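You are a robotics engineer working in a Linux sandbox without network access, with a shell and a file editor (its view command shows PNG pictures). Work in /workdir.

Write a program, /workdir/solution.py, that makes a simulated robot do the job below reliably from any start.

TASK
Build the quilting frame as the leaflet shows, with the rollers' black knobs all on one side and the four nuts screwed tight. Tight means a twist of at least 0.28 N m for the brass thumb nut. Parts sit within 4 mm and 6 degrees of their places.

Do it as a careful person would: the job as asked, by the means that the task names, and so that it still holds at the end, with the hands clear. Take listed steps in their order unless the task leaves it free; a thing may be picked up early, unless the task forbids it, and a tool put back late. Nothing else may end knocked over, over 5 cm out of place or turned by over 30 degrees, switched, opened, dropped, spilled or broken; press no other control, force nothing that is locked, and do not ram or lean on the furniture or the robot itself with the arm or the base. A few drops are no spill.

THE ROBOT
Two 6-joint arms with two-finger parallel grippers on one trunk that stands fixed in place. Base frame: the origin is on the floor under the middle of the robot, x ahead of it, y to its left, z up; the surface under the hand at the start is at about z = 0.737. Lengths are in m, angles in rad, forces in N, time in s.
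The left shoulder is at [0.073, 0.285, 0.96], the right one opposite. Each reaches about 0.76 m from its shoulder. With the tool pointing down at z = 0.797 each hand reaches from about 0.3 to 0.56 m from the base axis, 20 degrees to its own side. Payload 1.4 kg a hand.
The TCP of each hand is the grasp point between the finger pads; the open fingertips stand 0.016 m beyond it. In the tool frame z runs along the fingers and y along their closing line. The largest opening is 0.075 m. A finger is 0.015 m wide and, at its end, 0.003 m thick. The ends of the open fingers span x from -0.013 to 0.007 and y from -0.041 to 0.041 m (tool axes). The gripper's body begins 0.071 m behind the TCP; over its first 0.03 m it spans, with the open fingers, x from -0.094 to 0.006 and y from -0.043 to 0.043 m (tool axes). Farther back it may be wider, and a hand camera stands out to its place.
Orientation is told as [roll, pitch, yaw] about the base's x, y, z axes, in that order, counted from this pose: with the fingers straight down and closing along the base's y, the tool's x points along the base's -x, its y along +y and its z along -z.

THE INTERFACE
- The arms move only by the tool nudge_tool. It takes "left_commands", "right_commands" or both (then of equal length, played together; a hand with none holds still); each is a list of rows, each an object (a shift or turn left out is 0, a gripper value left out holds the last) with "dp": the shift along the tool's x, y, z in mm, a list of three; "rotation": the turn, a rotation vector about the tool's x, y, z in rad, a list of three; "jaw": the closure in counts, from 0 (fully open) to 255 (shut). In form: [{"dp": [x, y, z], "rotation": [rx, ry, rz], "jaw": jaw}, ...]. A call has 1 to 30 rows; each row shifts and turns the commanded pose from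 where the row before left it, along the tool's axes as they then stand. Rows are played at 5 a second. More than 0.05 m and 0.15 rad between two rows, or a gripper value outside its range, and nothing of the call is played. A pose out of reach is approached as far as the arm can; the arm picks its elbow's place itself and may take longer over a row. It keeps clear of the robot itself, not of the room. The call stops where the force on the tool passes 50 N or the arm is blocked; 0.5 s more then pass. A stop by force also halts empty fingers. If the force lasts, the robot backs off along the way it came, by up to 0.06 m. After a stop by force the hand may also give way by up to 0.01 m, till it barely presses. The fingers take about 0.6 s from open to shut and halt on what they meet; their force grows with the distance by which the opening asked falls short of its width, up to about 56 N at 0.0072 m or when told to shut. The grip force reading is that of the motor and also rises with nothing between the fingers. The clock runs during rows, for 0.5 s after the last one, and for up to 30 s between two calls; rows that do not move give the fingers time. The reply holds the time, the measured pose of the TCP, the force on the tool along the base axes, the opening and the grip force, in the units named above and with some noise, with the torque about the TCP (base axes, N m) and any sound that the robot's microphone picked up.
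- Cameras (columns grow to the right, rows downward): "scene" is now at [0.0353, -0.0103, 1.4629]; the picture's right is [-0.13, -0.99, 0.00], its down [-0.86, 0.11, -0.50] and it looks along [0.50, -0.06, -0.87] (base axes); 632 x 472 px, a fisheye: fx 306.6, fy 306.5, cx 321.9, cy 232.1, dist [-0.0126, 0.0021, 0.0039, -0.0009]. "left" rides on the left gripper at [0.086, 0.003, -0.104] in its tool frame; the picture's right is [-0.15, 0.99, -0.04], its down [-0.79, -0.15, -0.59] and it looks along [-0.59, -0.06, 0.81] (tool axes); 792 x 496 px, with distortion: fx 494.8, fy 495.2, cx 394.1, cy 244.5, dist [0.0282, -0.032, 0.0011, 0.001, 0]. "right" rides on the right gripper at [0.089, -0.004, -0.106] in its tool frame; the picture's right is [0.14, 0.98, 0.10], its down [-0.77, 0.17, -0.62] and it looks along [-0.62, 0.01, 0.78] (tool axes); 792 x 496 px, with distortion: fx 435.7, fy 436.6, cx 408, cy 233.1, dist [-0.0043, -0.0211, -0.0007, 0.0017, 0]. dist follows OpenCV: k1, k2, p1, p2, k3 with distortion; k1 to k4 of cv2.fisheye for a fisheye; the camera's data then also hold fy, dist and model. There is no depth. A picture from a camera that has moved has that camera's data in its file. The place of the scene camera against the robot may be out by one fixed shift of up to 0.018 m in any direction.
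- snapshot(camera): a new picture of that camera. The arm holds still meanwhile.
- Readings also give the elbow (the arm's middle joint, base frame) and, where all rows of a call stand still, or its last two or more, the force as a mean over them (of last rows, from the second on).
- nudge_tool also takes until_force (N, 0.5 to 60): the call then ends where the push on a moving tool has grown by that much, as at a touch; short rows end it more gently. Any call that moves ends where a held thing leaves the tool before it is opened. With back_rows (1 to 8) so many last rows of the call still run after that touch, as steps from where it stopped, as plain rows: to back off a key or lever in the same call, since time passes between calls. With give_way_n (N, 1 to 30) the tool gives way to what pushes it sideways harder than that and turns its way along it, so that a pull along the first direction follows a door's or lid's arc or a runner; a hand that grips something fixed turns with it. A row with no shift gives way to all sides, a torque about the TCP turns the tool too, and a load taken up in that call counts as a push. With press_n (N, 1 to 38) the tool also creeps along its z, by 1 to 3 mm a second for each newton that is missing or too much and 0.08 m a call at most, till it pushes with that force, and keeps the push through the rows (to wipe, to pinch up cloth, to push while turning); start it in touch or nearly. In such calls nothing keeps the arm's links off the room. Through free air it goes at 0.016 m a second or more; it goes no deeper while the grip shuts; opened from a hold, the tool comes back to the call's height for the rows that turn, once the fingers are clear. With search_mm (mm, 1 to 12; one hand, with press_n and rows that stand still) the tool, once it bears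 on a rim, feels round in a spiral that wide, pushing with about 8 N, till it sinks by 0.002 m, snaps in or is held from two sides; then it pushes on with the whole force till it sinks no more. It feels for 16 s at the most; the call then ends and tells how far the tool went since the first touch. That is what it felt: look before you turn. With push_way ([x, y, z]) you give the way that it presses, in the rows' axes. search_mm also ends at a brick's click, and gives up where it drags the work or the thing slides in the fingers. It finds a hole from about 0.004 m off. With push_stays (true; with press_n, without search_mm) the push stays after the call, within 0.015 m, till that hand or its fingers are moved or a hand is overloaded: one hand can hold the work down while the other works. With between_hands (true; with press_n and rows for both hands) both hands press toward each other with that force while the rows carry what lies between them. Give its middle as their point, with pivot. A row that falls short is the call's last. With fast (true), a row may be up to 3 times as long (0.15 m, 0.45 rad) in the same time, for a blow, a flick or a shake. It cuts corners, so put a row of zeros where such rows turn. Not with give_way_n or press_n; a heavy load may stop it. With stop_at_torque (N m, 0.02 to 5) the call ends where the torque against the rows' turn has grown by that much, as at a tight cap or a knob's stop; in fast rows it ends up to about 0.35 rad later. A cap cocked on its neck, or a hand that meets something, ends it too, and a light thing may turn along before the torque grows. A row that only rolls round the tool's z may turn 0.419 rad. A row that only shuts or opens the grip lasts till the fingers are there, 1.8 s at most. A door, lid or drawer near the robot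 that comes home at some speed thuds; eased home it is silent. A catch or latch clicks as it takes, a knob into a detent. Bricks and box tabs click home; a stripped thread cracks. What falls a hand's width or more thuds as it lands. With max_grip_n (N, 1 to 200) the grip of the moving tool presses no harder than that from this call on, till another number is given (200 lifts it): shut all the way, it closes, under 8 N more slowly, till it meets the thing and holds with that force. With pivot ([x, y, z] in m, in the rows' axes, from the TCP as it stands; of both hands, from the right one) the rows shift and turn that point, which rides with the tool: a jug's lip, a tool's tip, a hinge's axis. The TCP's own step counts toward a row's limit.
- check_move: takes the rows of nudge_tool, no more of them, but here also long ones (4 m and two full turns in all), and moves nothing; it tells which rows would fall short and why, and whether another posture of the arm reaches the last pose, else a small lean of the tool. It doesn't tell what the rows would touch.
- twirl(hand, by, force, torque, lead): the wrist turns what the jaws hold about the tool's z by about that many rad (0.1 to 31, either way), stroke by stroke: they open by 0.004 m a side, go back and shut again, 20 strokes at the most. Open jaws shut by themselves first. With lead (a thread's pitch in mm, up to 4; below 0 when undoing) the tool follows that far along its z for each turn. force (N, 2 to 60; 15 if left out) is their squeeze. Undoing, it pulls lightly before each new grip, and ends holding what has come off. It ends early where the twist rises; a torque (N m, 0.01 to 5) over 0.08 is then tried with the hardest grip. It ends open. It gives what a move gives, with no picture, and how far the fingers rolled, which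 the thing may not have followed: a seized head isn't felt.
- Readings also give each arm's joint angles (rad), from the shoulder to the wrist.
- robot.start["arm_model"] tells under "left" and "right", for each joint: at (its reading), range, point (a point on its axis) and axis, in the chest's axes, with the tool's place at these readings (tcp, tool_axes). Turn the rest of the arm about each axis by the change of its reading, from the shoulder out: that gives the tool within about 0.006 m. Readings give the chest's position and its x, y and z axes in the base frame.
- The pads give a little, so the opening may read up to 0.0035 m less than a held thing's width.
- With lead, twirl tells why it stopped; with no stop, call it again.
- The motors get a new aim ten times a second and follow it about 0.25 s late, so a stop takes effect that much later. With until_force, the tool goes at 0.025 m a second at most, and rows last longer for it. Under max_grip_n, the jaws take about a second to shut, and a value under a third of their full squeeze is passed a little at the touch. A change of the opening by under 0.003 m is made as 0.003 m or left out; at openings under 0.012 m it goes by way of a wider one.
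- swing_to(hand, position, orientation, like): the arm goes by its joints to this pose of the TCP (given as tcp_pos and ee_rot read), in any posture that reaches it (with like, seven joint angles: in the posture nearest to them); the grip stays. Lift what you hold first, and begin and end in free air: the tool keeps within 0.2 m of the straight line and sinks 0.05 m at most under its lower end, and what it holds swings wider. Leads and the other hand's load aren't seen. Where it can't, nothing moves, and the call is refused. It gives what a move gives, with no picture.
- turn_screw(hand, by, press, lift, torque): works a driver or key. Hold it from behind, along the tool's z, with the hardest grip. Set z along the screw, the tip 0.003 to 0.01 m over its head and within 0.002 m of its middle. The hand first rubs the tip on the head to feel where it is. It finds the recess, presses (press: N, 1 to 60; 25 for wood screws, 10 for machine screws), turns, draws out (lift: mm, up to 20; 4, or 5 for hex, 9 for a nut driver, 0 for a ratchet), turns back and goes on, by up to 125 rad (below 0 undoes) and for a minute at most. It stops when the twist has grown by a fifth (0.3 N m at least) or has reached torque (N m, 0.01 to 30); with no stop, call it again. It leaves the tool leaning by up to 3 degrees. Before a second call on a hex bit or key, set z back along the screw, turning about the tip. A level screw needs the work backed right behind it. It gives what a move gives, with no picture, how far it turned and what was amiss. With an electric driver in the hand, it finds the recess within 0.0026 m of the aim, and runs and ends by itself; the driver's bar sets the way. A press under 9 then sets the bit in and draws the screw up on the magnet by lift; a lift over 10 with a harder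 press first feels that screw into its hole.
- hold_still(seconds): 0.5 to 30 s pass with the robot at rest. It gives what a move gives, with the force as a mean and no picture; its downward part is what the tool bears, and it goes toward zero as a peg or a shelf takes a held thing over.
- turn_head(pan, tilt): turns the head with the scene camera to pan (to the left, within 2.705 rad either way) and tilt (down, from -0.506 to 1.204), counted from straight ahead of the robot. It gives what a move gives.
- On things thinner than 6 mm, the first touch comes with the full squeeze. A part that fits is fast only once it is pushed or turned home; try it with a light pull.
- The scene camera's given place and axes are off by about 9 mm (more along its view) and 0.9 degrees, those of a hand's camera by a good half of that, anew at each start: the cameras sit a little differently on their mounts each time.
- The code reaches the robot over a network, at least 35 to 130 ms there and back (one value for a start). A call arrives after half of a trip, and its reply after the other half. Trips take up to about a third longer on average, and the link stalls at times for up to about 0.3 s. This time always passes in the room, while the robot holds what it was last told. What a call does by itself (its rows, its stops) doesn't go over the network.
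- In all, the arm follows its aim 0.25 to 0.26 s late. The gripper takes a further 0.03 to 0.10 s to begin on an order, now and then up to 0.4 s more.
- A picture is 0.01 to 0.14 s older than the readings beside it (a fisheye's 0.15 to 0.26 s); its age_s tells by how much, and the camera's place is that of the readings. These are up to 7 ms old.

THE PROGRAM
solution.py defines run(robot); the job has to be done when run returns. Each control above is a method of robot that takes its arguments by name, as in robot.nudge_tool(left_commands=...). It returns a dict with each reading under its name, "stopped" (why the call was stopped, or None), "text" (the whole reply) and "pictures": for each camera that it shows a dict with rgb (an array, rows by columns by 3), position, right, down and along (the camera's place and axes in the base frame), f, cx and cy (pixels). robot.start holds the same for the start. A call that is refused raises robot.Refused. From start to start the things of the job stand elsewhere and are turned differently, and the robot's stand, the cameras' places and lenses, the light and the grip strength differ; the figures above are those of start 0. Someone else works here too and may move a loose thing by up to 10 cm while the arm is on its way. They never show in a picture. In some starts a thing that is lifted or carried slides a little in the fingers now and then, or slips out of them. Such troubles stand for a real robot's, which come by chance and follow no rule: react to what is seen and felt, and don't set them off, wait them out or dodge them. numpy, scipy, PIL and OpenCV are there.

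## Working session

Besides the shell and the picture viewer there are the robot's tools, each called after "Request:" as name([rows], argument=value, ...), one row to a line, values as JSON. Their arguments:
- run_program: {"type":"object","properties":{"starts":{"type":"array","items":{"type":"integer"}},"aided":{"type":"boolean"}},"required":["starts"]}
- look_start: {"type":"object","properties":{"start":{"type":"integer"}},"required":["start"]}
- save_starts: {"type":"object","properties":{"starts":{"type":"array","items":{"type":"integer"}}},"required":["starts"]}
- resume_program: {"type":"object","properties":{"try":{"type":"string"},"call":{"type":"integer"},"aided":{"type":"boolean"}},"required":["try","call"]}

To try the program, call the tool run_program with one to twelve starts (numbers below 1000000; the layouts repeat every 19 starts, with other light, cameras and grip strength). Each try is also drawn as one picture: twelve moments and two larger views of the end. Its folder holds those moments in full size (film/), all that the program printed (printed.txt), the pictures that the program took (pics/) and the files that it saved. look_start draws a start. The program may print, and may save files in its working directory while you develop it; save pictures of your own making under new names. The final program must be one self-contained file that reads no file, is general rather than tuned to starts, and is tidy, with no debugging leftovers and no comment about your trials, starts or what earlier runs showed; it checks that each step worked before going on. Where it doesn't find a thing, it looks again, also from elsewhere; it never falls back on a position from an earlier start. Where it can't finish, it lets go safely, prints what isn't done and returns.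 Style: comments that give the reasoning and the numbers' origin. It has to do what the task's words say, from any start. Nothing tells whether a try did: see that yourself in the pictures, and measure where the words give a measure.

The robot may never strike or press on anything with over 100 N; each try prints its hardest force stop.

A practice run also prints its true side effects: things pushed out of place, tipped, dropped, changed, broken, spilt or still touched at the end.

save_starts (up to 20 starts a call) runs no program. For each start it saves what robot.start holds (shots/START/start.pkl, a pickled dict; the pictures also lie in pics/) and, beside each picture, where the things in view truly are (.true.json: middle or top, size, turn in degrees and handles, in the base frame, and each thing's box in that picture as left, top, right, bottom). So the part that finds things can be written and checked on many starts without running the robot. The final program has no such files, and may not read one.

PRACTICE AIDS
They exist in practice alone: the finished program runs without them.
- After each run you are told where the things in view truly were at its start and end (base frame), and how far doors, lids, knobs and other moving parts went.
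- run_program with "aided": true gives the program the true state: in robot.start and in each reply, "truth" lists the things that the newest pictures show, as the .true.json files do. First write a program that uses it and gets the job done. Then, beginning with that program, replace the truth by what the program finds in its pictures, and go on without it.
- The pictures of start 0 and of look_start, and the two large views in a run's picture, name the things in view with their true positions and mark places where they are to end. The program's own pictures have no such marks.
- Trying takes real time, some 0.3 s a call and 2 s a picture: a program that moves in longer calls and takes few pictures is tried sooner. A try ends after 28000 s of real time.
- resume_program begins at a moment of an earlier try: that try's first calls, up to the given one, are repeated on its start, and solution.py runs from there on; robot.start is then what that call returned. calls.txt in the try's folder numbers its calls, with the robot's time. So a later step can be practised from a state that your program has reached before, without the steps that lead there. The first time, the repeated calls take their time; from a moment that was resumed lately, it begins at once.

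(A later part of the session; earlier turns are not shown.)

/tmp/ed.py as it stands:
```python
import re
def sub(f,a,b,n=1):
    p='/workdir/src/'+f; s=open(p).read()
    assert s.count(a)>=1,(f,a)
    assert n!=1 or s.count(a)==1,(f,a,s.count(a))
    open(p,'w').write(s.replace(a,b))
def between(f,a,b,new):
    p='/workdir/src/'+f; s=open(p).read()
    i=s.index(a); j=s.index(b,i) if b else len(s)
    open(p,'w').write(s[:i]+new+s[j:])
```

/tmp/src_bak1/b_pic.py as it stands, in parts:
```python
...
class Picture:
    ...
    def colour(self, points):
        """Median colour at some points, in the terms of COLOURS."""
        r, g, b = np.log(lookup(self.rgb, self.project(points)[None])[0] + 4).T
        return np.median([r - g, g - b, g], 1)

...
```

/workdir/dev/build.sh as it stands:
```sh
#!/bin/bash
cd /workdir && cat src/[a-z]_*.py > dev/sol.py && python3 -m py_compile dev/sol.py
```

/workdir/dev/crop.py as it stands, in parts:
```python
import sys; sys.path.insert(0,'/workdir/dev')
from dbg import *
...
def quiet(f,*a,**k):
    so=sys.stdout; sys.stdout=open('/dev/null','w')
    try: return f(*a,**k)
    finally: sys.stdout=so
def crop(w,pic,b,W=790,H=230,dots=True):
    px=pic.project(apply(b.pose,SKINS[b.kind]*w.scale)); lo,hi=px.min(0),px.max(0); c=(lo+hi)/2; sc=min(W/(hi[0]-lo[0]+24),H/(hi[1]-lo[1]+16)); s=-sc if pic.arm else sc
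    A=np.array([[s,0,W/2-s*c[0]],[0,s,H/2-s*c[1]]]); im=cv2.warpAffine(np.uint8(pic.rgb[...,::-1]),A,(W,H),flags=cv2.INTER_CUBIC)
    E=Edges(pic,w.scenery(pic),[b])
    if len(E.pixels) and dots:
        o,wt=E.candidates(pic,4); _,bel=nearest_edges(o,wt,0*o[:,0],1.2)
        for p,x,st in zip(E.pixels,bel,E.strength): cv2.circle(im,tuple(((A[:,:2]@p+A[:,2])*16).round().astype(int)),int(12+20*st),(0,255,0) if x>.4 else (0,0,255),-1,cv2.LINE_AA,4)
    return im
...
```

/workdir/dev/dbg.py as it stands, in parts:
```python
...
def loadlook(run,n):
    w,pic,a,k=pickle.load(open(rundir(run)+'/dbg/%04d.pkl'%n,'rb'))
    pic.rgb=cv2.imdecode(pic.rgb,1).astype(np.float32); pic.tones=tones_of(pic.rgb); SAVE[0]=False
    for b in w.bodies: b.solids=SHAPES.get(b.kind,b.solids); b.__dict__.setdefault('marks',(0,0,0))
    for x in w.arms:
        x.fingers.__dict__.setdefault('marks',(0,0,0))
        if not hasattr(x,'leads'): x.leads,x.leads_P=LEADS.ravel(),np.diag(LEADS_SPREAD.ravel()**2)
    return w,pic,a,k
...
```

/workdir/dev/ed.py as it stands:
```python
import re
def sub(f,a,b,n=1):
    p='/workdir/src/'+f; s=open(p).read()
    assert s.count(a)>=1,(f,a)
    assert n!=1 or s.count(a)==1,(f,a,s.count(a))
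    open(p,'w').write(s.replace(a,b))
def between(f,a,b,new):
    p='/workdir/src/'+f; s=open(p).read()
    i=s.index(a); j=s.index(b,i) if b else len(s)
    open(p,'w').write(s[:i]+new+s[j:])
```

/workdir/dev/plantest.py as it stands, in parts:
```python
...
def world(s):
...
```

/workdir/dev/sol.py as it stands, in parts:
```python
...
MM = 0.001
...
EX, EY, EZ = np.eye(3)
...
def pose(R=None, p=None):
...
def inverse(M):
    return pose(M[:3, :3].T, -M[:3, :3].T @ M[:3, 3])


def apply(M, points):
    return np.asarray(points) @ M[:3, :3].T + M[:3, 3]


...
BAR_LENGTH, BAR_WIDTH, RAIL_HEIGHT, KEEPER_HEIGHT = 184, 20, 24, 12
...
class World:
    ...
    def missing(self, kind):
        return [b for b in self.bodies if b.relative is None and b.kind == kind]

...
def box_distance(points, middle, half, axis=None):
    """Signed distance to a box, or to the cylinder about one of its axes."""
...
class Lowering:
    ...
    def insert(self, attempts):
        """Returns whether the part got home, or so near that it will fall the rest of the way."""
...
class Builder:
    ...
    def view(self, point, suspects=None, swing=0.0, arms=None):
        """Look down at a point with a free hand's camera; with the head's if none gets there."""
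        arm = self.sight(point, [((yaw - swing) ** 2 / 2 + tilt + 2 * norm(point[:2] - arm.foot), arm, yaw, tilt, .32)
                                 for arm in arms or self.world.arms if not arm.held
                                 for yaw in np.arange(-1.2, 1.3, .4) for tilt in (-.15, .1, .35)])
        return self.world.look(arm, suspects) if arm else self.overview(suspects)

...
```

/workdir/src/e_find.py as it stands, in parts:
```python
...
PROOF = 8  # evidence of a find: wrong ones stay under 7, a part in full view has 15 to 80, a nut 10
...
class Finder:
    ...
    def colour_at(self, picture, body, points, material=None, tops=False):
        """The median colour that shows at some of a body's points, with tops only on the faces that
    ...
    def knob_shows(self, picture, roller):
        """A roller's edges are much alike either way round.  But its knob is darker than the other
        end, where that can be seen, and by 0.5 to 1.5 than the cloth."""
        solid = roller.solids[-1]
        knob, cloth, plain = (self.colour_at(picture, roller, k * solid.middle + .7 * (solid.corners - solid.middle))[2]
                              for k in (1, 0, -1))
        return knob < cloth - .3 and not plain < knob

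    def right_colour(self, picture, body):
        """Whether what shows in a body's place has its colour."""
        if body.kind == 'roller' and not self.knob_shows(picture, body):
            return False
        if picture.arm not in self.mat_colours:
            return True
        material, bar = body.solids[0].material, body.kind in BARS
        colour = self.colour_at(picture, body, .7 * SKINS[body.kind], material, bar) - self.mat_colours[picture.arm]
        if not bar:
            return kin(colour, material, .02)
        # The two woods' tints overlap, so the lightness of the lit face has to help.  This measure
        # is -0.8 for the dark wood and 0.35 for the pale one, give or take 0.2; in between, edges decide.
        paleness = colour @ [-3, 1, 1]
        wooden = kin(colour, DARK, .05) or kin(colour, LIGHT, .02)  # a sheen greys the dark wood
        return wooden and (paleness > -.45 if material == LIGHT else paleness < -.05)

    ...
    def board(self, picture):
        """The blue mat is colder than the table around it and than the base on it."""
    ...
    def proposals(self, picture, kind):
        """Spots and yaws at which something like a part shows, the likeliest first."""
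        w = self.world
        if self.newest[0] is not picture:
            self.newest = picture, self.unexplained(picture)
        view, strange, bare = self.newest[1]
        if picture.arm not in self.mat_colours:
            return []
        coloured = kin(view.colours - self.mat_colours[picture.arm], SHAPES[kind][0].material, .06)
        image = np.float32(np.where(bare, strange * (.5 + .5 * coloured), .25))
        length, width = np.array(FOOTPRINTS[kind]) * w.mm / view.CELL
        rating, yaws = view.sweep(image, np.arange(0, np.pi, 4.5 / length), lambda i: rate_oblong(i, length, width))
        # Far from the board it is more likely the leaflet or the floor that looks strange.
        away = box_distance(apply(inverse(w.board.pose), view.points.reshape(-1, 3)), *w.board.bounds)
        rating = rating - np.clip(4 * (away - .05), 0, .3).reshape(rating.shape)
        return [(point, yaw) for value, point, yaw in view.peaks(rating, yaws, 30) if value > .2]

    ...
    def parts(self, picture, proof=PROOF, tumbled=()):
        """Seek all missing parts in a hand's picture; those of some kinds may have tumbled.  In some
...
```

Request:
run_program(starts=[322,324,325,326,327,328,329,330,331,332,333,334], aided=true)

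```text
start 322: the program ran to its end; ended at 99 s after 36 calls; force stops 0; side effects: none; picture: runs/039_start322/film.png
truly, at the start (base frame, m): frame leg middle [0.268, -0.311, 0.814], turned 84.0 degrees; frame leg middle [0.333, -0.318, 0.814], turned 169.0 degrees; frame leg middle [0.397, -0.325, 0.814], turned 173.0 degrees; frame leg middle [0.462, -0.332, 0.814], turned 84.0 degrees; notched rail middle [0.43, 0.256, 0.759], turned 169.0 degrees; notched rail middle [0.409, -0.164, 0.759], turned 168.0 degrees; quilt roller middle [0.442, 0.408, 0.764], turned -6.0 degrees; quilt roller middle [0.436, 0.353, 0.764], turned -6.0 degrees; quilt roller middle [0.43, 0.297, 0.764], turned -6.0 degrees; keeper bar middle [0.485, -0.235, 0.753], turned 174.0 degrees; keeper bar middle [0.382, -0.278, 0.753], turned -14.0 degrees; brass thumb nut middle [0.313, 0.144, 0.754], turned 176.0 degrees; brass thumb nut middle [0.301, 0.102, 0.754], turned 38.0 degrees; brass thumb nut middle [0.298, 0.046, 0.754], turned 7.0 degrees; brass thumb nut middle [0.281, -0.028, 0.754], turned -6.0 degrees; project board middle [0.403, 0.043, 0.754], turned -96.0 degrees
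truly, at the end (base frame, m): frame leg middle [0.268, -0.311, 0.814], turned 84.0 degrees; frame leg middle [0.333, -0.318, 0.814], turned 169.0 degrees; frame leg middle [0.397, -0.325, 0.814], turned 173.0 degrees; frame leg middle [0.462, -0.332, 0.814], turned 84.0 degrees; notched rail middle [0.43, 0.256, 0.759], turned 169.0 degrees; notched rail middle [0.409, -0.164, 0.759], turned 168.0 degrees; quilt roller middle [0.442, 0.408, 0.764], turned -6.0 degrees; quilt roller middle [0.436, 0.353, 0.764], turned -6.0 degrees; quilt roller middle [0.43, 0.297, 0.764], turned -6.0 degrees; keeper bar middle [0.485, -0.235, 0.753], turned 174.0 degrees; keeper bar middle [0.382, -0.278, 0.753], turned -14.0 degrees; brass thumb nut middle [0.313, 0.144, 0.754], turned 176.0 degrees; brass thumb nut middle [0.301, 0.102, 0.754], turned 38.0 degrees; brass thumb nut middle [0.298, 0.046, 0.754], turned 7.0 degrees; brass thumb nut middle [0.281, -0.028, 0.754], turned -6.0 degrees; project board middle [0.403, 0.043, 0.754], turned -96.0 degrees
! survey 36 missing [] []
real 98 s, cpu 21 s

start 324: the program ran to its end; ended at 56 s after 23 calls; force stops 0; side effects: none; picture: runs/039_start324/film.png
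truly, at the start (base frame, m): frame leg middle [0.441, -0.342, 0.809], turned -87.0 degrees; frame leg middle [0.509, -0.341, 0.809], turned 91.0 degrees; frame leg middle [0.578, -0.34, 0.809], turned 91.0 degrees; frame leg middle [0.646, -0.339, 0.809], turned 91.0 degrees; notched rail middle [0.477, 0.266, 0.752], turned 170.0 degrees; notched rail middle [0.722, -0.29, 0.742], turned 90.0 degrees; quilt roller middle [0.534, 0.434, 0.757], turned 1.0 degrees; quilt roller middle [0.534, 0.375, 0.757], turned 1.0 degrees; quilt roller middle [0.535, 0.316, 0.757], turned 1.0 degrees; keeper bar middle [0.448, -0.197, 0.746], turned 174.0 degrees; keeper bar middle [0.496, -0.295, 0.746], turned 176.0 degrees; brass thumb nut middle [0.422, 0.128, 0.747], turned 94.0 degrees; brass thumb nut middle [0.402, 0.09, 0.747], turned -103.0 degrees; brass thumb nut middle [0.428, -0.026, 0.747], turned -177.0 degrees; brass thumb nut middle [0.401, -0.063, 0.747], turned -74.0 degrees
truly, at the end (base frame, m): frame leg middle [0.441, -0.342, 0.809], turned -87.0 degrees; frame leg middle [0.509, -0.341, 0.809], turned 91.0 degrees; frame leg middle [0.578, -0.34, 0.809], turned 91.0 degrees; frame leg middle [0.646, -0.339, 0.809], turned 91.0 degrees; notched rail middle [0.477, 0.266, 0.752], turned 170.0 degrees; notched rail middle [0.722, -0.29, 0.742], turned 90.0 degrees; quilt roller middle [0.534, 0.434, 0.757], turned 1.0 degrees; quilt roller middle [0.534, 0.375, 0.757], turned 1.0 degrees; quilt roller middle [0.535, 0.316, 0.757], turned 1.0 degrees; keeper bar middle [0.448, -0.197, 0.746], turned 174.0 degrees; keeper bar middle [0.496, -0.295, 0.746], turned 176.0 degrees; brass thumb nut middle [0.422, 0.128, 0.747], turned 94.0 degrees; brass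 thumb nut middle [0.402, 0.09, 0.747], turned -103.0 degrees; brass thumb nut middle [0.428, -0.026, 0.747], turned -177.0 degrees; brass thumb nut middle [0.401, -0.063, 0.747], turned -74.0 degrees; project board middle [0.539, 0.046, 0.747], turned -89.0 degrees
! survey 23 missing [] []
real 46 s, cpu 12 s

start 325: the program ran to its end; ended at 67 s after 27 calls; force stops 0; side effects: none; picture: runs/039_start325/film.png
truly, at the start (base frame, m): frame leg middle [0.358, -0.313, 0.815], turned 86.0 degrees; frame leg middle [0.424, -0.318, 0.815], turned 86.0 degrees; frame leg middle [0.491, -0.323, 0.815], turned -92.0 degrees; frame leg middle [0.558, -0.328, 0.815], turned 86.0 degrees; notched rail middle [0.505, 0.249, 0.758], turned 178.0 degrees; notched rail middle [0.596, -0.142, 0.758], turned 170.0 degrees; quilt roller middle [0.512, 0.435, 0.764], turned -4.0 degrees; quilt roller middle [0.508, 0.378, 0.764], turned -4.0 degrees; quilt roller middle [0.504, 0.32, 0.764], turned -4.0 degrees; keeper bar middle [0.496, -0.196, 0.753], turned -168.0 degrees; keeper bar middle [0.461, -0.261, 0.753], turned 167.0 degrees; brass thumb nut middle [0.377, 0.144, 0.754], turned -83.0 degrees; brass thumb nut middle [0.35, 0.067, 0.754], turned 158.0 degrees; brass thumb nut middle [0.376, 0.017, 0.754], turned 144.0 degrees; brass thumb nut middle [0.36, -0.026, 0.754], turned -81.0 degrees; project board middle [0.485, 0.057, 0.754], turned -94.0 degrees
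truly, at the end (base frame, m): frame leg middle [0.358, -0.313, 0.815], turned 86.0 degrees; frame leg middle [0.424, -0.318, 0.815], turned 86.0 degrees; frame leg middle [0.491, -0.323, 0.815], turned -92.0 degrees; frame leg middle [0.558, -0.328, 0.815], turned 86.0 degrees; notched rail middle [0.505, 0.249, 0.758], turned 178.0 degrees; notched rail middle [0.596, -0.142, 0.758], turned 170.0 degrees; quilt roller middle [0.512, 0.435, 0.764], turned -4.0 degrees; quilt roller middle [0.508, 0.378, 0.764], turned -4.0 degrees; quilt roller middle [0.504, 0.32, 0.764], turned -4.0 degrees; keeper bar middle [0.496, -0.196, 0.753], turned -168.0 degrees; keeper bar middle [0.461, -0.261, 0.753], turned 167.0 degrees; brass thumb nut middle [0.377, 0.144, 0.754], turned -83.0 degrees; brass thumb nut middle [0.35, 0.067, 0.754], turned 158.0 degrees; brass thumb nut middle [0.376, 0.017, 0.754], turned 144.0 degrees; brass thumb nut middle [0.36, -0.026, 0.754], turned -81.0 degrees; project board middle [0.485, 0.057, 0.754], turned -94.0 degrees
! survey 27 missing [] []
real 67 s, cpu 13 s

start 326: the program ran to its end; ended at 60 s after 27 calls; force stops 0; side effects: none; picture: runs/039_start326/film.png
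truly, at the start (base frame, m): frame leg middle [0.354, -0.316, 0.827], turned 87.0 degrees; frame leg middle [0.421, -0.319, 0.827], turned 87.0 degrees; frame leg middle [0.488, -0.322, 0.827], turned 87.0 degrees; frame leg middle [0.555, -0.325, 0.827], turned -91.0 degrees; notched rail middle [0.489, 0.268, 0.77], turned 178.0 degrees; notched rail middle [0.476, -0.129, 0.77], turned -6.0 degrees; quilt roller middle [0.489, 0.436, 0.776], turned -3.0 degrees; quilt roller middle [0.487, 0.379, 0.776], turned -3.0 degrees; quilt roller middle [0.484, 0.321, 0.776], turned -3.0 degrees; keeper bar middle [0.412, -0.18, 0.765], turned 170.0 degrees; keeper bar middle [0.408, -0.247, 0.765], turned -167.0 degrees; brass thumb nut middle [0.366, 0.174, 0.765], turned -20.0 degrees; brass thumb nut middle [0.339, 0.086, 0.765], turned -105.0 degrees; brass thumb nut middle [0.334, 0.03, 0.765], turned 4.0 degrees; brass thumb nut middle [0.349, -0.056, 0.765], turned -39.0 degrees
truly, at the end (base frame, m): frame leg middle [0.354, -0.316, 0.827], turned 87.0 degrees; frame leg middle [0.421, -0.319, 0.827], turned 87.0 degrees; frame leg middle [0.488, -0.322, 0.827], turned 87.0 degrees; frame leg middle [0.555, -0.325, 0.827], turned -91.0 degrees; notched rail middle [0.489, 0.268, 0.77], turned 178.0 degrees; notched rail middle [0.476, -0.129, 0.77], turned -6.0 degrees; quilt roller middle [0.489, 0.436, 0.776], turned -3.0 degrees; quilt roller middle [0.487, 0.379, 0.776], turned -3.0 degrees; quilt roller middle [0.484, 0.321, 0.776], turned -3.0 degrees; keeper bar middle [0.412, -0.18, 0.765], turned 170.0 degrees; keeper bar middle [0.408, -0.247, 0.765], turned -167.0 degrees; brass thumb nut middle [0.366, 0.174, 0.765], turned -20.0 degrees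; brass thumb nut middle [0.339, 0.086, 0.765], turned -105.0 degrees; brass thumb nut middle [0.334, 0.03, 0.765], turned 4.0 degrees; brass thumb nut middle [0.349, -0.056, 0.765], turned -39.0 degrees; project board middle [0.472, 0.057, 0.765], turned -93.0 degrees
! survey 27 missing [] []
real 49 s, cpu 12 s

start 327: the program ran to its end; ended at 65 s after 27 calls; force stops 0; side effects: none; picture: runs/039_start327/film.png
truly, at the start (base frame, m): frame leg middle [0.473, -0.389, 0.819], turned 95.0 degrees; frame leg middle [0.539, -0.383, 0.819], turned 95.0 degrees; frame leg middle [0.669, -0.373, 0.819], turned 95.0 degrees; notched rail middle [0.527, 0.178, 0.764], turned -165.0 degrees; notched rail middle [0.719, -0.037, 0.753], turned -83.0 degrees; quilt roller middle [0.511, 0.357, 0.77], turned 5.0 degrees; quilt roller middle [0.516, 0.301, 0.77], turned 5.0 degrees; quilt roller middle [0.52, 0.245, 0.77], turned 5.0 degrees; keeper bar middle [0.451, -0.298, 0.758], turned 174.0 degrees; keeper bar middle [0.625, -0.319, 0.758], turned 14.0 degrees; brass thumb nut middle [0.444, 0.072, 0.759], turned -145.0 degrees; brass thumb nut middle [0.437, -0.005, 0.759], turned 36.0 degrees; brass thumb nut middle [0.448, -0.049, 0.759], turned 68.0 degrees; brass thumb nut middle [0.453, -0.086, 0.759], turned -52.0 degrees; project board middle [0.541, -0.012, 0.759], turned -85.0 degrees; frame base middle [0.574, -0.009, 0.762], turned -85.0 degrees
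truly, at the end (base frame, m): frame leg middle [0.473, -0.389, 0.819], turned 95.0 degrees; frame leg middle [0.539, -0.383, 0.819], turned 95.0 degrees; frame leg middle [0.604, -0.378, 0.819], turned 95.0 degrees; frame leg middle [0.669, -0.373, 0.819], turned 95.0 degrees; notched rail middle [0.527, 0.178, 0.764], turned -165.0 degrees; notched rail middle [0.719, -0.037, 0.753], turned -83.0 degrees; quilt roller middle [0.511, 0.357, 0.77], turned 5.0 degrees; quilt roller middle [0.516, 0.301, 0.77], turned 5.0 degrees; quilt roller middle [0.52, 0.245, 0.77], turned 5.0 degrees; keeper bar middle [0.451, -0.298, 0.758], turned 174.0 degrees; keeper bar middle [0.625, -0.319, 0.758], turned 14.0 degrees; brass thumb nut middle [0.444, 0.072, 0.759], turned -145.0 degrees; brass thumb nut middle [0.437, -0.005, 0.759], turned 36.0 degrees; brass thumb nut middle [0.448, -0.049, 0.759], turned 68.0 degrees; brass thumb nut middle [0.453, -0.086, 0.759], turned -52.0 degrees; project board middle [0.541, -0.012, 0.759], turned -85.0 degrees
! survey 27 missing [] []
real 65 s, cpu 16 s

start 328: the program ran to its end; ended at 66 s after 27 calls; force stops 0; side effects: none; picture: runs/039_start328/film.png
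truly, at the start (base frame, m): frame leg middle [0.391, -0.415, 0.824], turned -91.0 degrees; frame leg middle [0.459, -0.42, 0.824], turned 85.0 degrees; frame leg middle [0.526, -0.426, 0.824], turned 85.0 degrees; frame leg middle [0.593, -0.431, 0.824], turned 85.0 degrees; notched rail middle [0.341, 0.043, 0.756], turned 93.0 degrees; notched rail middle [0.446, -0.225, 0.768], turned -16.0 degrees; quilt roller middle [0.554, 0.337, 0.773], turned -5.0 degrees; quilt roller middle [0.55, 0.28, 0.773], turned -5.0 degrees; quilt roller middle [0.545, 0.222, 0.773], turned -5.0 degrees; keeper bar middle [0.503, -0.325, 0.762], turned 0.0 degrees; keeper bar middle [0.509, -0.377, 0.762], turned -173.0 degrees; brass thumb nut middle [0.427, 0.095, 0.763], turned -129.0 degrees; brass thumb nut middle [0.425, -0.019, 0.763], turned -15.0 degrees; brass thumb nut middle [0.407, -0.096, 0.763], turned 125.0 degrees; brass thumb nut middle [0.393, -0.147, 0.763], turned -16.0 degrees; project board middle [0.523, -0.043, 0.763], turned -95.0 degrees
truly, at the end (base frame, m): frame leg middle [0.391, -0.415, 0.824], turned -91.0 degrees; frame leg middle [0.459, -0.42, 0.824], turned 85.0 degrees; frame leg middle [0.526, -0.426, 0.824], turned 85.0 degrees; frame leg middle [0.593, -0.431, 0.824], turned 85.0 degrees; notched rail middle [0.341, 0.043, 0.756], turned 93.0 degrees; notched rail middle [0.446, -0.225, 0.768], turned -16.0 degrees; quilt roller middle [0.554, 0.337, 0.773], turned -5.0 degrees; quilt roller middle [0.55, 0.28, 0.773], turned -5.0 degrees; quilt roller middle [0.545, 0.222, 0.773], turned -5.0 degrees; keeper bar middle [0.503, -0.325, 0.762], turned 0.0 degrees; keeper bar middle [0.509, -0.377, 0.762], turned -173.0 degrees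; brass thumb nut middle [0.427, 0.095, 0.763], turned -129.0 degrees; brass thumb nut middle [0.425, -0.019, 0.763], turned -15.0 degrees; brass thumb nut middle [0.407, -0.096, 0.763], turned 125.0 degrees; brass thumb nut middle [0.393, -0.147, 0.763], turned -16.0 degrees; project board middle [0.523, -0.043, 0.763], turned -95.0 degrees
! survey 27 missing [] []
real 71 s, cpu 16 s

start 329: the program ran to its end; ended at 76 s after 29 calls; force stops 0; side effects: none; picture: runs/039_start329/film.png
truly, at the start (base frame, m): frame leg middle [0.38, -0.323, 0.812], turned 90.0 degrees; frame leg middle [0.448, -0.323, 0.812], turned 90.0 degrees; frame leg middle [0.515, -0.324, 0.812], turned 90.0 degrees; frame leg middle [0.583, -0.324, 0.812], turned 90.0 degrees; notched rail middle [0.477, 0.259, 0.755], turned -178.0 degrees; notched rail middle [0.307, 0.026, 0.746], turned -90.0 degrees; quilt roller middle [0.485, 0.438, 0.761], turned 0.0 degrees; quilt roller middle [0.485, 0.381, 0.761], turned 0.0 degrees; quilt roller middle [0.485, 0.323, 0.761], turned 0.0 degrees; keeper bar middle [0.518, -0.179, 0.75], turned -172.0 degrees; keeper bar middle [0.493, -0.274, 0.75], turned -180.0 degrees; brass thumb nut middle [0.348, 0.17, 0.751], turned 1.0 degrees; brass thumb nut middle [0.369, 0.12, 0.751], turned 64.0 degrees; brass thumb nut middle [0.374, 0.019, 0.751], turned -76.0 degrees; brass thumb nut middle [0.381, -0.042, 0.751], turned -154.0 degrees; project board middle [0.483, 0.057, 0.751], turned -90.0 degrees
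truly, at the end (base frame, m): frame leg middle [0.38, -0.323, 0.812], turned 90.0 degrees; frame leg middle [0.448, -0.323, 0.812], turned 90.0 degrees; frame leg middle [0.515, -0.324, 0.812], turned 90.0 degrees; frame leg middle [0.583, -0.324, 0.812], turned 90.0 degrees; notched rail middle [0.477, 0.259, 0.755], turned -178.0 degrees; notched rail middle [0.307, 0.026, 0.746], turned -90.0 degrees; quilt roller middle [0.485, 0.381, 0.761], turned 0.0 degrees; quilt roller middle [0.485, 0.323, 0.761], turned 0.0 degrees; keeper bar middle [0.518, -0.179, 0.75], turned -172.0 degrees; keeper bar middle [0.493, -0.274, 0.75], turned -180.0 degrees; brass thumb nut middle [0.348, 0.17, 0.751], turned 1.0 degrees; brass thumb nut middle [0.369, 0.12, 0.751], turned 64.0 degrees; brass thumb nut middle [0.374, 0.019, 0.751], turned -76.0 degrees; brass thumb nut middle [0.381, -0.042, 0.751], turned -154.0 degrees; project board middle [0.483, 0.057, 0.751], turned -90.0 degrees; frame base middle [0.517, 0.057, 0.754], turned -90.0 degrees
! survey 29 missing [] []
real 73 s, cpu 17 s

start 330: the program ran to its end; ended at 67 s after 25 calls; force stops 0; side effects: none; picture: runs/039_start330/film.png
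truly, at the start (base frame, m): frame leg middle [0.35, -0.267, 0.807], turned 176.0 degrees; frame leg middle [0.416, -0.269, 0.807], turned 180.0 degrees; frame leg middle [0.481, -0.271, 0.807], turned 88.0 degrees; frame leg middle [0.546, -0.273, 0.807], turned -93.0 degrees; notched rail middle [0.461, 0.294, 0.752], turned 177.0 degrees; notched rail middle [0.484, -0.096, 0.752], turned 167.0 degrees; quilt roller middle [0.474, 0.468, 0.757], turned -2.0 degrees; quilt roller middle [0.472, 0.412, 0.757], turned -2.0 degrees; quilt roller middle [0.47, 0.356, 0.757], turned -2.0 degrees; keeper bar middle [0.457, -0.167, 0.746], turned -169.0 degrees; keeper bar middle [0.469, -0.226, 0.746], turned -180.0 degrees; brass thumb nut middle [0.361, 0.194, 0.747], turned -158.0 degrees; brass thumb nut middle [0.325, 0.129, 0.747], turned -12.0 degrees; brass thumb nut middle [0.362, 0.083, 0.747], turned 147.0 degrees; brass thumb nut middle [0.353, 0.027, 0.747], turned 110.0 degrees; project board middle [0.461, 0.098, 0.747], turned -92.0 degrees
truly, at the end (base frame, m): frame leg middle [0.35, -0.267, 0.807], turned 176.0 degrees; frame leg middle [0.416, -0.269, 0.807], turned 180.0 degrees; frame leg middle [0.481, -0.271, 0.807], turned 88.0 degrees; frame leg middle [0.546, -0.273, 0.807], turned -93.0 degrees; notched rail middle [0.461, 0.294, 0.752], turned 177.0 degrees; notched rail middle [0.484, -0.096, 0.752], turned 167.0 degrees; quilt roller middle [0.474, 0.468, 0.757], turned -2.0 degrees; quilt roller middle [0.472, 0.412, 0.757], turned -2.0 degrees; quilt roller middle [0.47, 0.356, 0.757], turned -2.0 degrees; keeper bar middle [0.457, -0.167, 0.746], turned -169.0 degrees; keeper bar middle [0.469, -0.226, 0.746], turned -180.0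 degrees; brass thumb nut middle [0.361, 0.194, 0.747], turned -158.0 degrees; brass thumb nut middle [0.325, 0.129, 0.747], turned -12.0 degrees; brass thumb nut middle [0.362, 0.083, 0.747], turned 147.0 degrees; brass thumb nut middle [0.353, 0.027, 0.747], turned 110.0 degrees; frame base middle [0.494, 0.097, 0.75], turned -92.0 degrees
! survey 25 missing [] []
real 59 s, cpu 13 s

start 331: the program ran to its end; ended at 63 s after 27 calls; force stops 0; side effects: none; picture: runs/039_start331/film.png
truly, at the start (base frame, m): frame leg middle [0.391, -0.404, 0.824], turned 88.0 degrees; frame leg middle [0.459, -0.406, 0.824], turned 88.0 degrees; frame leg middle [0.527, -0.408, 0.824], turned 88.0 degrees; frame leg middle [0.595, -0.41, 0.824], turned 88.0 degrees; notched rail middle [0.518, 0.173, 0.767], turned 175.0 degrees; notched rail middle [0.534, -0.478, 0.755], turned -10.0 degrees; quilt roller middle [0.513, 0.36, 0.773], turned -2.0 degrees; quilt roller middle [0.512, 0.302, 0.773], turned -2.0 degrees; quilt roller middle [0.51, 0.244, 0.773], turned -2.0 degrees; keeper bar middle [0.507, -0.294, 0.761], turned 152.0 degrees; keeper bar middle [0.443, -0.337, 0.761], turned -12.0 degrees; brass thumb nut middle [0.387, 0.093, 0.762], turned 82.0 degrees; brass thumb nut middle [0.383, -0.015, 0.762], turned -26.0 degrees; brass thumb nut middle [0.381, -0.068, 0.762], turned -170.0 degrees; brass thumb nut middle [0.397, -0.132, 0.762], turned -85.0 degrees
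truly, at the end (base frame, m): frame leg middle [0.391, -0.404, 0.824], turned 88.0 degrees; frame leg middle [0.459, -0.406, 0.824], turned 88.0 degrees; frame leg middle [0.527, -0.408, 0.824], turned 88.0 degrees; frame leg middle [0.595, -0.41, 0.824], turned 88.0 degrees; notched rail middle [0.518, 0.173, 0.767], turned 175.0 degrees; notched rail middle [0.534, -0.478, 0.755], turned -10.0 degrees; quilt roller middle [0.513, 0.36, 0.773], turned -2.0 degrees; quilt roller middle [0.512, 0.302, 0.773], turned -2.0 degrees; quilt roller middle [0.51, 0.244, 0.773], turned -2.0 degrees; keeper bar middle [0.507, -0.294, 0.761], turned 152.0 degrees; keeper bar middle [0.443, -0.337, 0.761], turned -12.0 degrees; brass thumb nut middle [0.387, 0.093, 0.762], turned 82.0 degrees; brass thumb nut middle [0.383, -0.015, 0.762], turned -26.0 degrees; brass thumb nut middle [0.381, -0.068, 0.762], turned -170.0 degrees; brass thumb nut middle [0.397, -0.132, 0.762], turned -85.0 degrees; project board middle [0.503, -0.024, 0.762], turned -92.0 degrees
! survey 27 missing [] []
real 67 s, cpu 15 s

start 332: the program ran to its end; ended at 147 s after 54 calls; force stops 0; side effects: none; picture: runs/039_start332/film.png
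truly, at the start (base frame, m): frame leg middle [0.39, -0.275, 0.824], turned 87.0 degrees; frame leg middle [0.456, -0.278, 0.824], turned 87.0 degrees; frame leg middle [0.522, -0.281, 0.824], turned -89.0 degrees; frame leg middle [0.589, -0.284, 0.824], turned 87.0 degrees; notched rail middle [0.389, 0.323, 0.768], turned -11.0 degrees; notched rail middle [0.506, -0.12, 0.768], turned -16.0 degrees; quilt roller middle [0.526, 0.469, 0.774], turned -3.0 degrees; quilt roller middle [0.523, 0.412, 0.774], turned -3.0 degrees; quilt roller middle [0.52, 0.355, 0.774], turned -3.0 degrees; keeper bar middle [0.585, -0.19, 0.763], turned 20.0 degrees; keeper bar middle [0.575, -0.333, 0.757], turned 176.0 degrees; brass thumb nut middle [0.396, 0.189, 0.764], turned 78.0 degrees; brass thumb nut middle [0.408, 0.137, 0.764], turned 136.0 degrees; brass thumb nut middle [0.411, 0.065, 0.764], turned -166.0 degrees; brass thumb nut middle [0.396, 0.013, 0.764], turned -67.0 degrees; project board middle [0.507, 0.094, 0.764], turned -93.0 degrees
truly, at the end (base frame, m): frame leg middle [0.39, -0.275, 0.824], turned 87.0 degrees; frame leg middle [0.456, -0.278, 0.824], turned 87.0 degrees; frame leg middle [0.522, -0.281, 0.824], turned -89.0 degrees; frame leg middle [0.589, -0.284, 0.824], turned 87.0 degrees; notched rail middle [0.389, 0.323, 0.768], turned -11.0 degrees; notched rail middle [0.506, -0.12, 0.768], turned -16.0 degrees; quilt roller middle [0.526, 0.469, 0.774], turned -3.0 degrees; quilt roller middle [0.523, 0.412, 0.774], turned -3.0 degrees; quilt roller middle [0.52, 0.355, 0.774], turned -3.0 degrees; keeper bar middle [0.585, -0.19, 0.763], turned 20.0 degrees; keeper bar middle [0.575, -0.333, 0.757], turned 176.0 degrees; brass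 thumb nut middle [0.396, 0.189, 0.764], turned 78.0 degrees; brass thumb nut middle [0.408, 0.137, 0.764], turned 136.0 degrees; brass thumb nut middle [0.411, 0.065, 0.764], turned -166.0 degrees; brass thumb nut middle [0.396, 0.013, 0.764], turned -67.0 degrees
! survey 43 missing ['keeper'] ['no keeper']
! search 54 missing [] ['no keeper']
real 147 s, cpu 40 s

start 333: the program ran to its end; ended at 72 s after 29 calls; force stops 0; side effects: none; picture: runs/039_start333/film.png
truly, at the start (base frame, m): frame leg middle [0.456, -0.245, 0.81], turned 93.0 degrees; frame leg middle [0.521, -0.242, 0.81], turned 93.0 degrees; frame leg middle [0.587, -0.239, 0.81], turned 93.0 degrees; frame leg middle [0.652, -0.236, 0.81], turned -174.0 degrees; notched rail middle [0.533, 0.332, 0.755], turned 180.0 degrees; notched rail middle [0.718, -0.185, 0.746], turned 97.0 degrees; quilt roller middle [0.521, 0.496, 0.761], turned 3.0 degrees; quilt roller middle [0.524, 0.44, 0.761], turned 3.0 degrees; quilt roller middle [0.526, 0.384, 0.761], turned 3.0 degrees; keeper bar middle [0.575, -0.123, 0.75], turned 179.0 degrees; keeper bar middle [0.556, -0.158, 0.75], turned 180.0 degrees; brass thumb nut middle [0.433, 0.204, 0.751], turned -131.0 degrees; brass thumb nut middle [0.445, 0.133, 0.751], turned 27.0 degrees; brass thumb nut middle [0.401, 0.094, 0.751], turned 75.0 degrees; brass thumb nut middle [0.408, 0.008, 0.751], turned -67.0 degrees; project board middle [0.538, 0.127, 0.751], turned -87.0 degrees
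truly, at the end (base frame, m): frame leg middle [0.456, -0.245, 0.81], turned 93.0 degrees; frame leg middle [0.521, -0.242, 0.81], turned 93.0 degrees; frame leg middle [0.587, -0.239, 0.81], turned 93.0 degrees; notched rail middle [0.533, 0.332, 0.755], turned 180.0 degrees; notched rail middle [0.718, -0.185, 0.746], turned 97.0 degrees; quilt roller middle [0.521, 0.496, 0.761], turned 3.0 degrees; quilt roller middle [0.524, 0.44, 0.761], turned 3.0 degrees; quilt roller middle [0.526, 0.384, 0.761], turned 3.0 degrees; keeper bar middle [0.575, -0.123, 0.75], turned 179.0 degrees; keeper bar middle [0.556, -0.158, 0.75], turned 180.0 degrees; brass thumb nut middle [0.433, 0.204, 0.751], turned -131.0 degrees; brass thumb nut middle [0.445, 0.133, 0.751], turned 27.0 degrees; brass thumb nut middle [0.401, 0.094, 0.751], turned 75.0 degrees; brass thumb nut middle [0.408, 0.008, 0.751], turned -67.0 degrees; project board middle [0.538, 0.127, 0.751], turned -87.0 degrees; frame base middle [0.57, 0.129, 0.753], turned -87.0 degrees
! survey 29 missing [] []
real 65 s, cpu 11 s

start 334: the program ran to its end; ended at 71 s after 27 calls; force stops 0; side effects: none; picture: runs/039_start334/film.png
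truly, at the start (base frame, m): frame leg middle [0.35, -0.402, 0.814], turned 87.0 degrees; frame leg middle [0.419, -0.406, 0.814], turned 83.0 degrees; frame leg middle [0.489, -0.41, 0.814], turned -96.0 degrees; frame leg middle [0.559, -0.413, 0.814], turned 87.0 degrees; notched rail middle [0.494, 0.202, 0.755], turned 172.0 degrees; notched rail middle [0.461, -0.223, 0.755], turned 171.0 degrees; quilt roller middle [0.497, 0.381, 0.761], turned -3.0 degrees; quilt roller middle [0.494, 0.321, 0.761], turned -3.0 degrees; quilt roller middle [0.491, 0.261, 0.761], turned -3.0 degrees; keeper bar middle [0.31, -0.295, 0.749], turned 87.0 degrees; keeper bar middle [0.529, -0.317, 0.749], turned -144.0 degrees; brass thumb nut middle [0.36, 0.072, 0.75], turned 63.0 degrees; brass thumb nut middle [0.331, 0.027, 0.75], turned -14.0 degrees; brass thumb nut middle [0.384, -0.02, 0.75], turned 76.0 degrees; brass thumb nut middle [0.365, -0.078, 0.75], turned 83.0 degrees; project board middle [0.476, -0.014, 0.75], turned -93.0 degrees
truly, at the end (base frame, m): frame leg middle [0.35, -0.402, 0.814], turned 87.0 degrees; frame leg middle [0.419, -0.406, 0.814], turned 83.0 degrees; frame leg middle [0.489, -0.41, 0.814], turned -96.0 degrees; frame leg middle [0.559, -0.413, 0.814], turned 87.0 degrees; notched rail middle [0.494, 0.202, 0.755], turned 172.0 degrees; notched rail middle [0.461, -0.223, 0.755], turned 171.0 degrees; quilt roller middle [0.497, 0.381, 0.761], turned -3.0 degrees; quilt roller middle [0.494, 0.321, 0.761], turned -3.0 degrees; quilt roller middle [0.491, 0.261, 0.761], turned -3.0 degrees; keeper bar middle [0.31, -0.295, 0.749], turned 87.0 degrees; keeper bar middle [0.529, -0.317, 0.749], turned -144.0 degrees; brass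 thumb nut middle [0.36, 0.072, 0.75], turned 63.0 degrees; brass thumb nut middle [0.331, 0.027, 0.75], turned -14.0 degrees; brass thumb nut middle [0.384, -0.02, 0.75], turned 76.0 degrees; brass thumb nut middle [0.365, -0.078, 0.75], turned 83.0 degrees; frame base middle [0.511, -0.016, 0.753], turned -93.0 degrees
! survey 27 missing [] []
real 63 s, cpu 16 s
```

```bash
cd /workdir && grep -vE "try.*, -[0-9]{2}\.[0-9]+\]" runs/039_start332/log.txt | cut -c1-150 | tail -24; cd runs/039_start332/dbg; python3 -c "
import cv2,glob,numpy as np
f=sorted(glob.glob('*.jpg'))[-4:]; print(f)
im=[cv2.resize(cv2.imread(x),(792,496)) for x in f]
cv2.imwrite('/tmp/m.png',np.vstack([np.hstack(im[:2]),np.hstack(im[2:])]))"
```

```text
  look #43 right cam 0.2mm 0.03deg s=0.9431 f=0.87 (0.0s) 
         try keeper [0.539, -0.56, 0.757] [0.47, 83.07, -9.25] False
! survey 43 missing ['keeper'] ['no keeper']
  look #45 right cam 0.5mm 0.20deg s=0.9450 f=0.87 (0.1s) 
         try keeper [0.585, -0.317, 0.756] [0.75, 69.34, 6.49] True
         try keeper [0.585, -0.317, 0.766] [0.76, 69.37, 6.49] True
         try keeper [0.655, 0.048, 0.762] [0.0, 0.0, 0.0] False
         try keeper [0.649, 0.043, 0.766] [0.87, 9.97, 1.74] False
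  look #48 scene cam 0.2mm 0.02deg s=0.9451 f=0.00 (0.2s)  leg3:0.61/38
  look #50 right cam 0.8mm 0.08deg s=0.9452 f=0.87 (0.1s) 
         try keeper [0.589, -0.319, 0.756] [0.75, 71.33, 6.58] True
         try keeper [0.589, -0.319, 0.766] [0.76, 71.35, 6.61] True
         try keeper [0.57, -0.563, 0.762] [0.47, 62.08, 9.18] True
         try keeper [0.566, -0.56, 0.766] [0.54, 89.96, -9.05] True
         try keeper [0.649, 0.034, 0.762] [0.15, 10.6, -5.75] False
         try keeper [0.644, 0.029, 0.766] [0.84, 36.14, 6.72] False
         try keeper [0.644, 0.029, 0.776] [0.87, 19.35, 4.77] False
         try keeper [0.644, 0.029, 0.78] [0.84, 24.15, 4.01] False
  look #52 right cam 0.5mm 0.15deg s=0.9454 f=0.83 (0.1s) 
         try keeper [0.351, -0.559, 0.762] [0.55, 68.85, 5.39] True
         try keeper [0.349, -0.556, 0.766] [0.77, 54.6, 15.7] True
  look #54 right cam 0.5mm 0.17deg s=0.9467 f=0.83 (0.3s)  kee12:0.61/35[ 2.3 -7.5 -8.9][ 1.4 -0.1 -0. ]
         try keeper [0.365, -0.556, 0.756] [0.59, 94.85, 1.78] True
! search 54 missing [] ['no keeper']
['0048.jpg', '0050.jpg', '0052.jpg', '0054.jpg']
```

View /tmp/m.png

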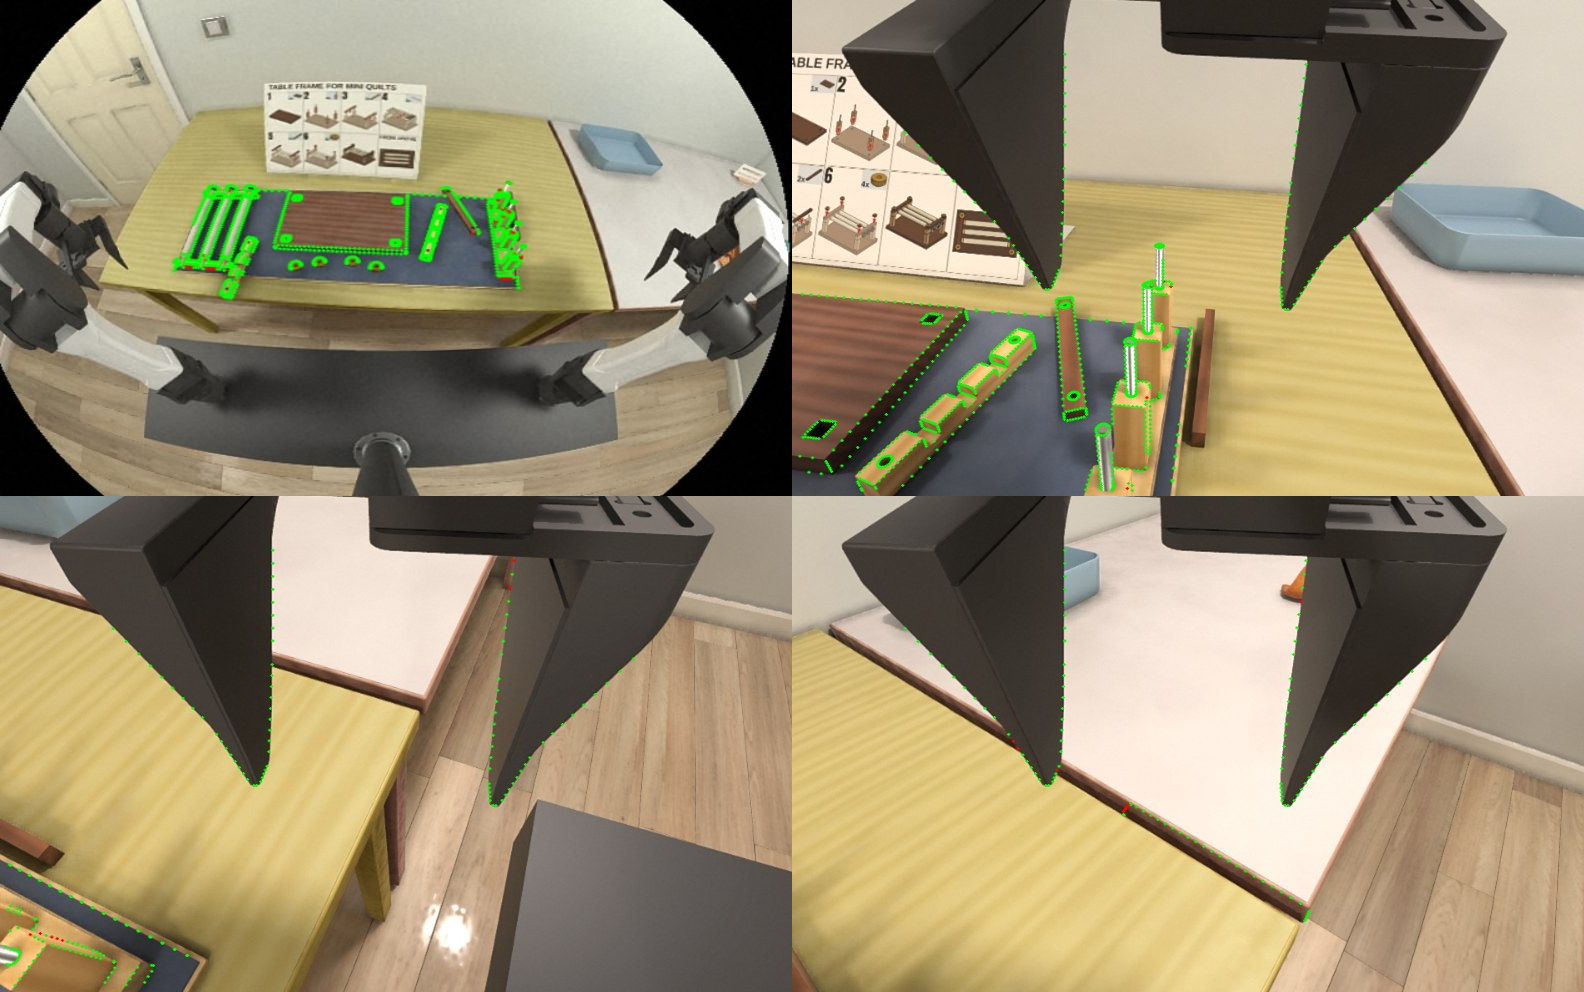

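```bash
cd /workdir && python3 -c "
import cv2,numpy as np
im=[cv2.resize(cv2.imread('shots/%d/pics/000_scene.png'%s)[40:360],(395,200),interpolation=cv2.INTER_AREA) for s in range(20)]
cv2.imwrite('/tmp/m.png',np.vstack([np.hstack(im[i:i+4]) for i in range(0,20,4)]))"
```

```text
(no output)
```

View /tmp/m.png

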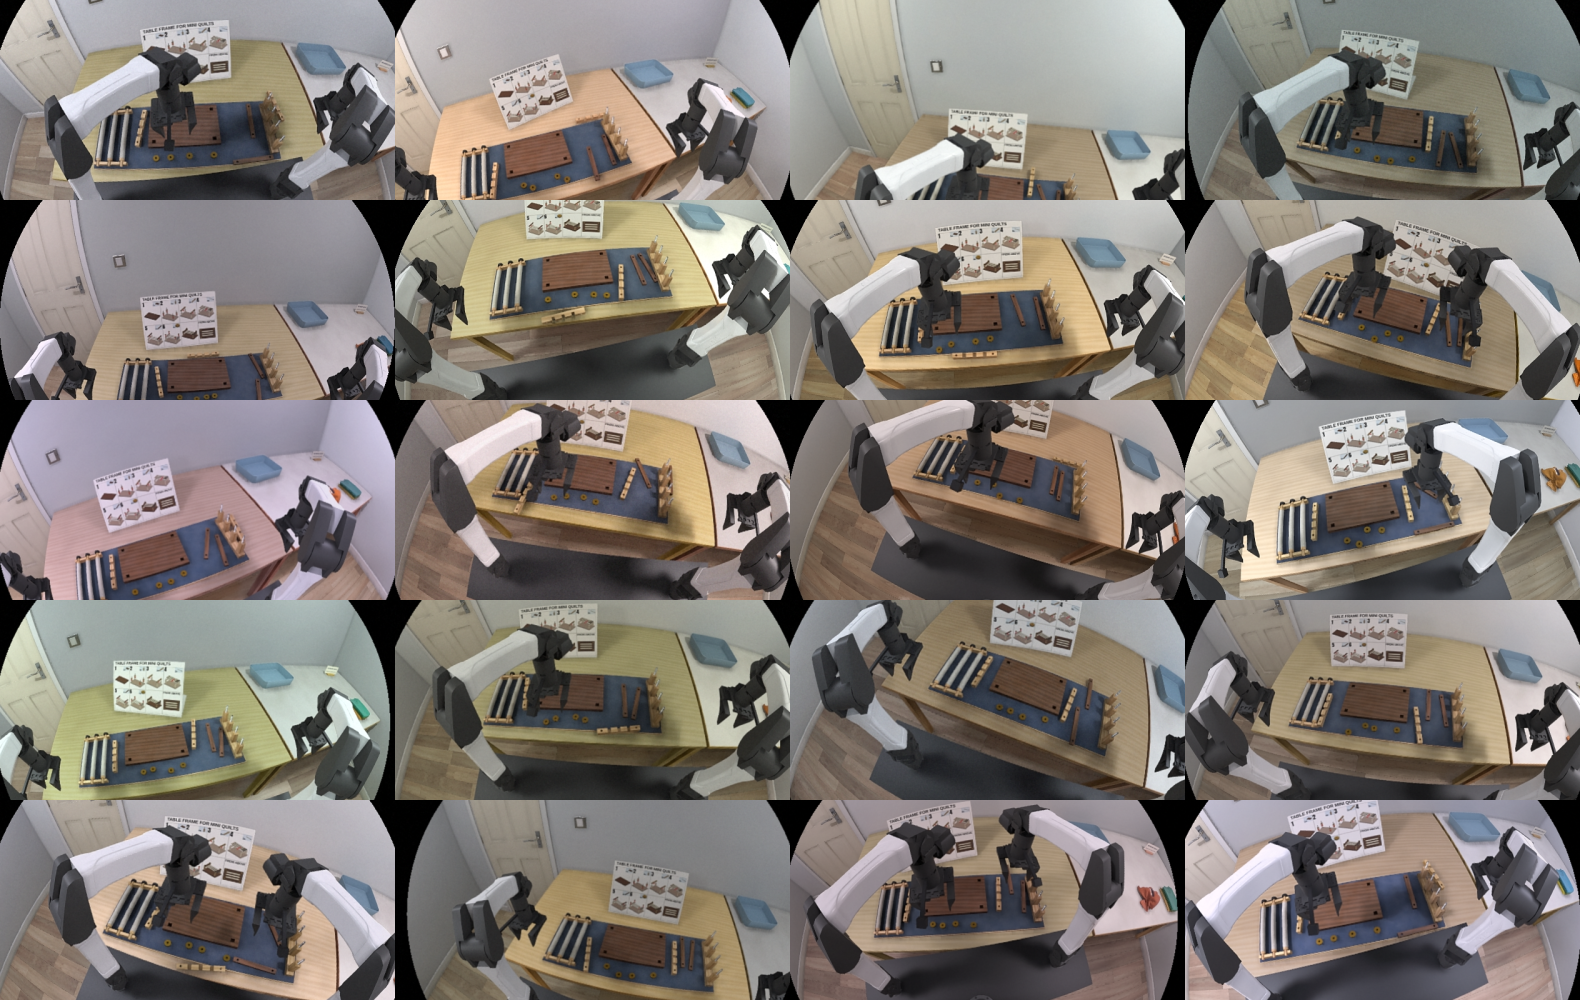

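```bash
cd /workdir && cat > /tmp/e.py <<'EOF'
import sys; sys.path.insert(0,'/workdir/dev')
from ed import *
sub('e_find.py','''    def right_colour(self, picture, body):
        """Whether what shows in a body's place has its colour."""
        if body.kind == 'roller' and not self.knob_shows(picture, body):
            return False
''','''    def ends_show(self, picture, keeper):
        """Away from the board, a table's dark rim looks much like a keeper bar.  But it runs on,
        whereas beyond both ends of a bar the paler table top shows."""
        patch = np.array(list(itertools.product((-3, 0, 3), repeat=3))) * MM
        light = [self.colour_at(picture, keeper, patch + k * BAR_LENGTH * MM * EX)[2] for k in (-.6, -.3, .3, .6)]
        return self.off_board([keeper.pose[:3, 3]])[0] < .06 or light[0] > light[1] + .2 and light[3] > light[2] + .2

    def off_board(self, points):
        return box_distance(apply(inverse(self.world.board.pose), points), *self.world.board.bounds)

    def right_colour(self, picture, body):
        """Whether what shows in a body's place has its colour."""
        if body.kind == 'roller' and not self.knob_shows(picture, body):
            return False
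        if body.kind == 'keeper' and not self.ends_show(picture, body):
            return False
''')
sub('e_find.py','''        away = box_distance(apply(inverse(w.board.pose), view.points.reshape(-1, 3)), *w.board.bounds)
''','''        away = self.off_board(view.points.reshape(-1, 3))
''')
EOF
python3 /tmp/e.py && dev/build.sh && sed -n 20,40p dev/crop.py && cat > /tmp/a.py <<'EOF'
import sys; sys.path.insert(0,'/workdir/dev')
from crop import *
ims=[]
for n in (45,50,52):
    w,pic,a,k=loadlook('039_start332',n); quiet(w.absorb,pic,*a,**k); F=w.builder.finder; m=w.missing('keeper')[0]
    F.parts(pic,.7*PROOF,['keeper']); print('=>',m.parent and m.pose[:3,3]*1000)
    if m.parent: ims.append(crop(w,pic,m,400,600))
cv2.imwrite('/tmp/m.png',np.hstack(ims))
EOF
python3 /tmp/a.py | grep -vE "try.*, -[0-9]+\.[0-9]+\]"
```

```text
    leans=np.ptp(w.floors(apply(M,SKINS[kind]*w.scale)))>MM
    w.put(b,w.board,M,spread(5,.5+3*leans,6*leans,2.5)); w.fit_best(pic,w.scenery(pic),[b],6); w.aim_camera(pic); return b
def load(run,n):
    w,pic,a,k=loadlook(run,n); dbg._absorb(w,pic,*a,**k); return w,pic
def sheet(ims,cols=2):
    ims+=[0*ims[0]]*(-len(ims)%cols); cv2.imwrite('/workdir/pics/a.png',np.vstack([np.hstack(ims[i:i+cols]) for i in range(0,len(ims),cols)]))
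         try keeper [0.585, -0.317, 0.756] [0.75, 69.34, 6.44] True
         try keeper [0.585, -0.317, 0.766] [0.75, 69.37, 6.43] True
=> [ 586.1 -320.6  756.4]
         try keeper [0.589, -0.319, 0.756] [0.76, 71.33, 6.61] True
         try keeper [0.589, -0.319, 0.766] [0.76, 71.35, 6.61] True
=> [ 586.6 -320.2  756.2]
         try keeper [0.351, -0.559, 0.762] [0.56, 68.85, 5.54] False
         try keeper [0.349, -0.556, 0.766] [0.82, 46.1, 13.45] False
=> None
```

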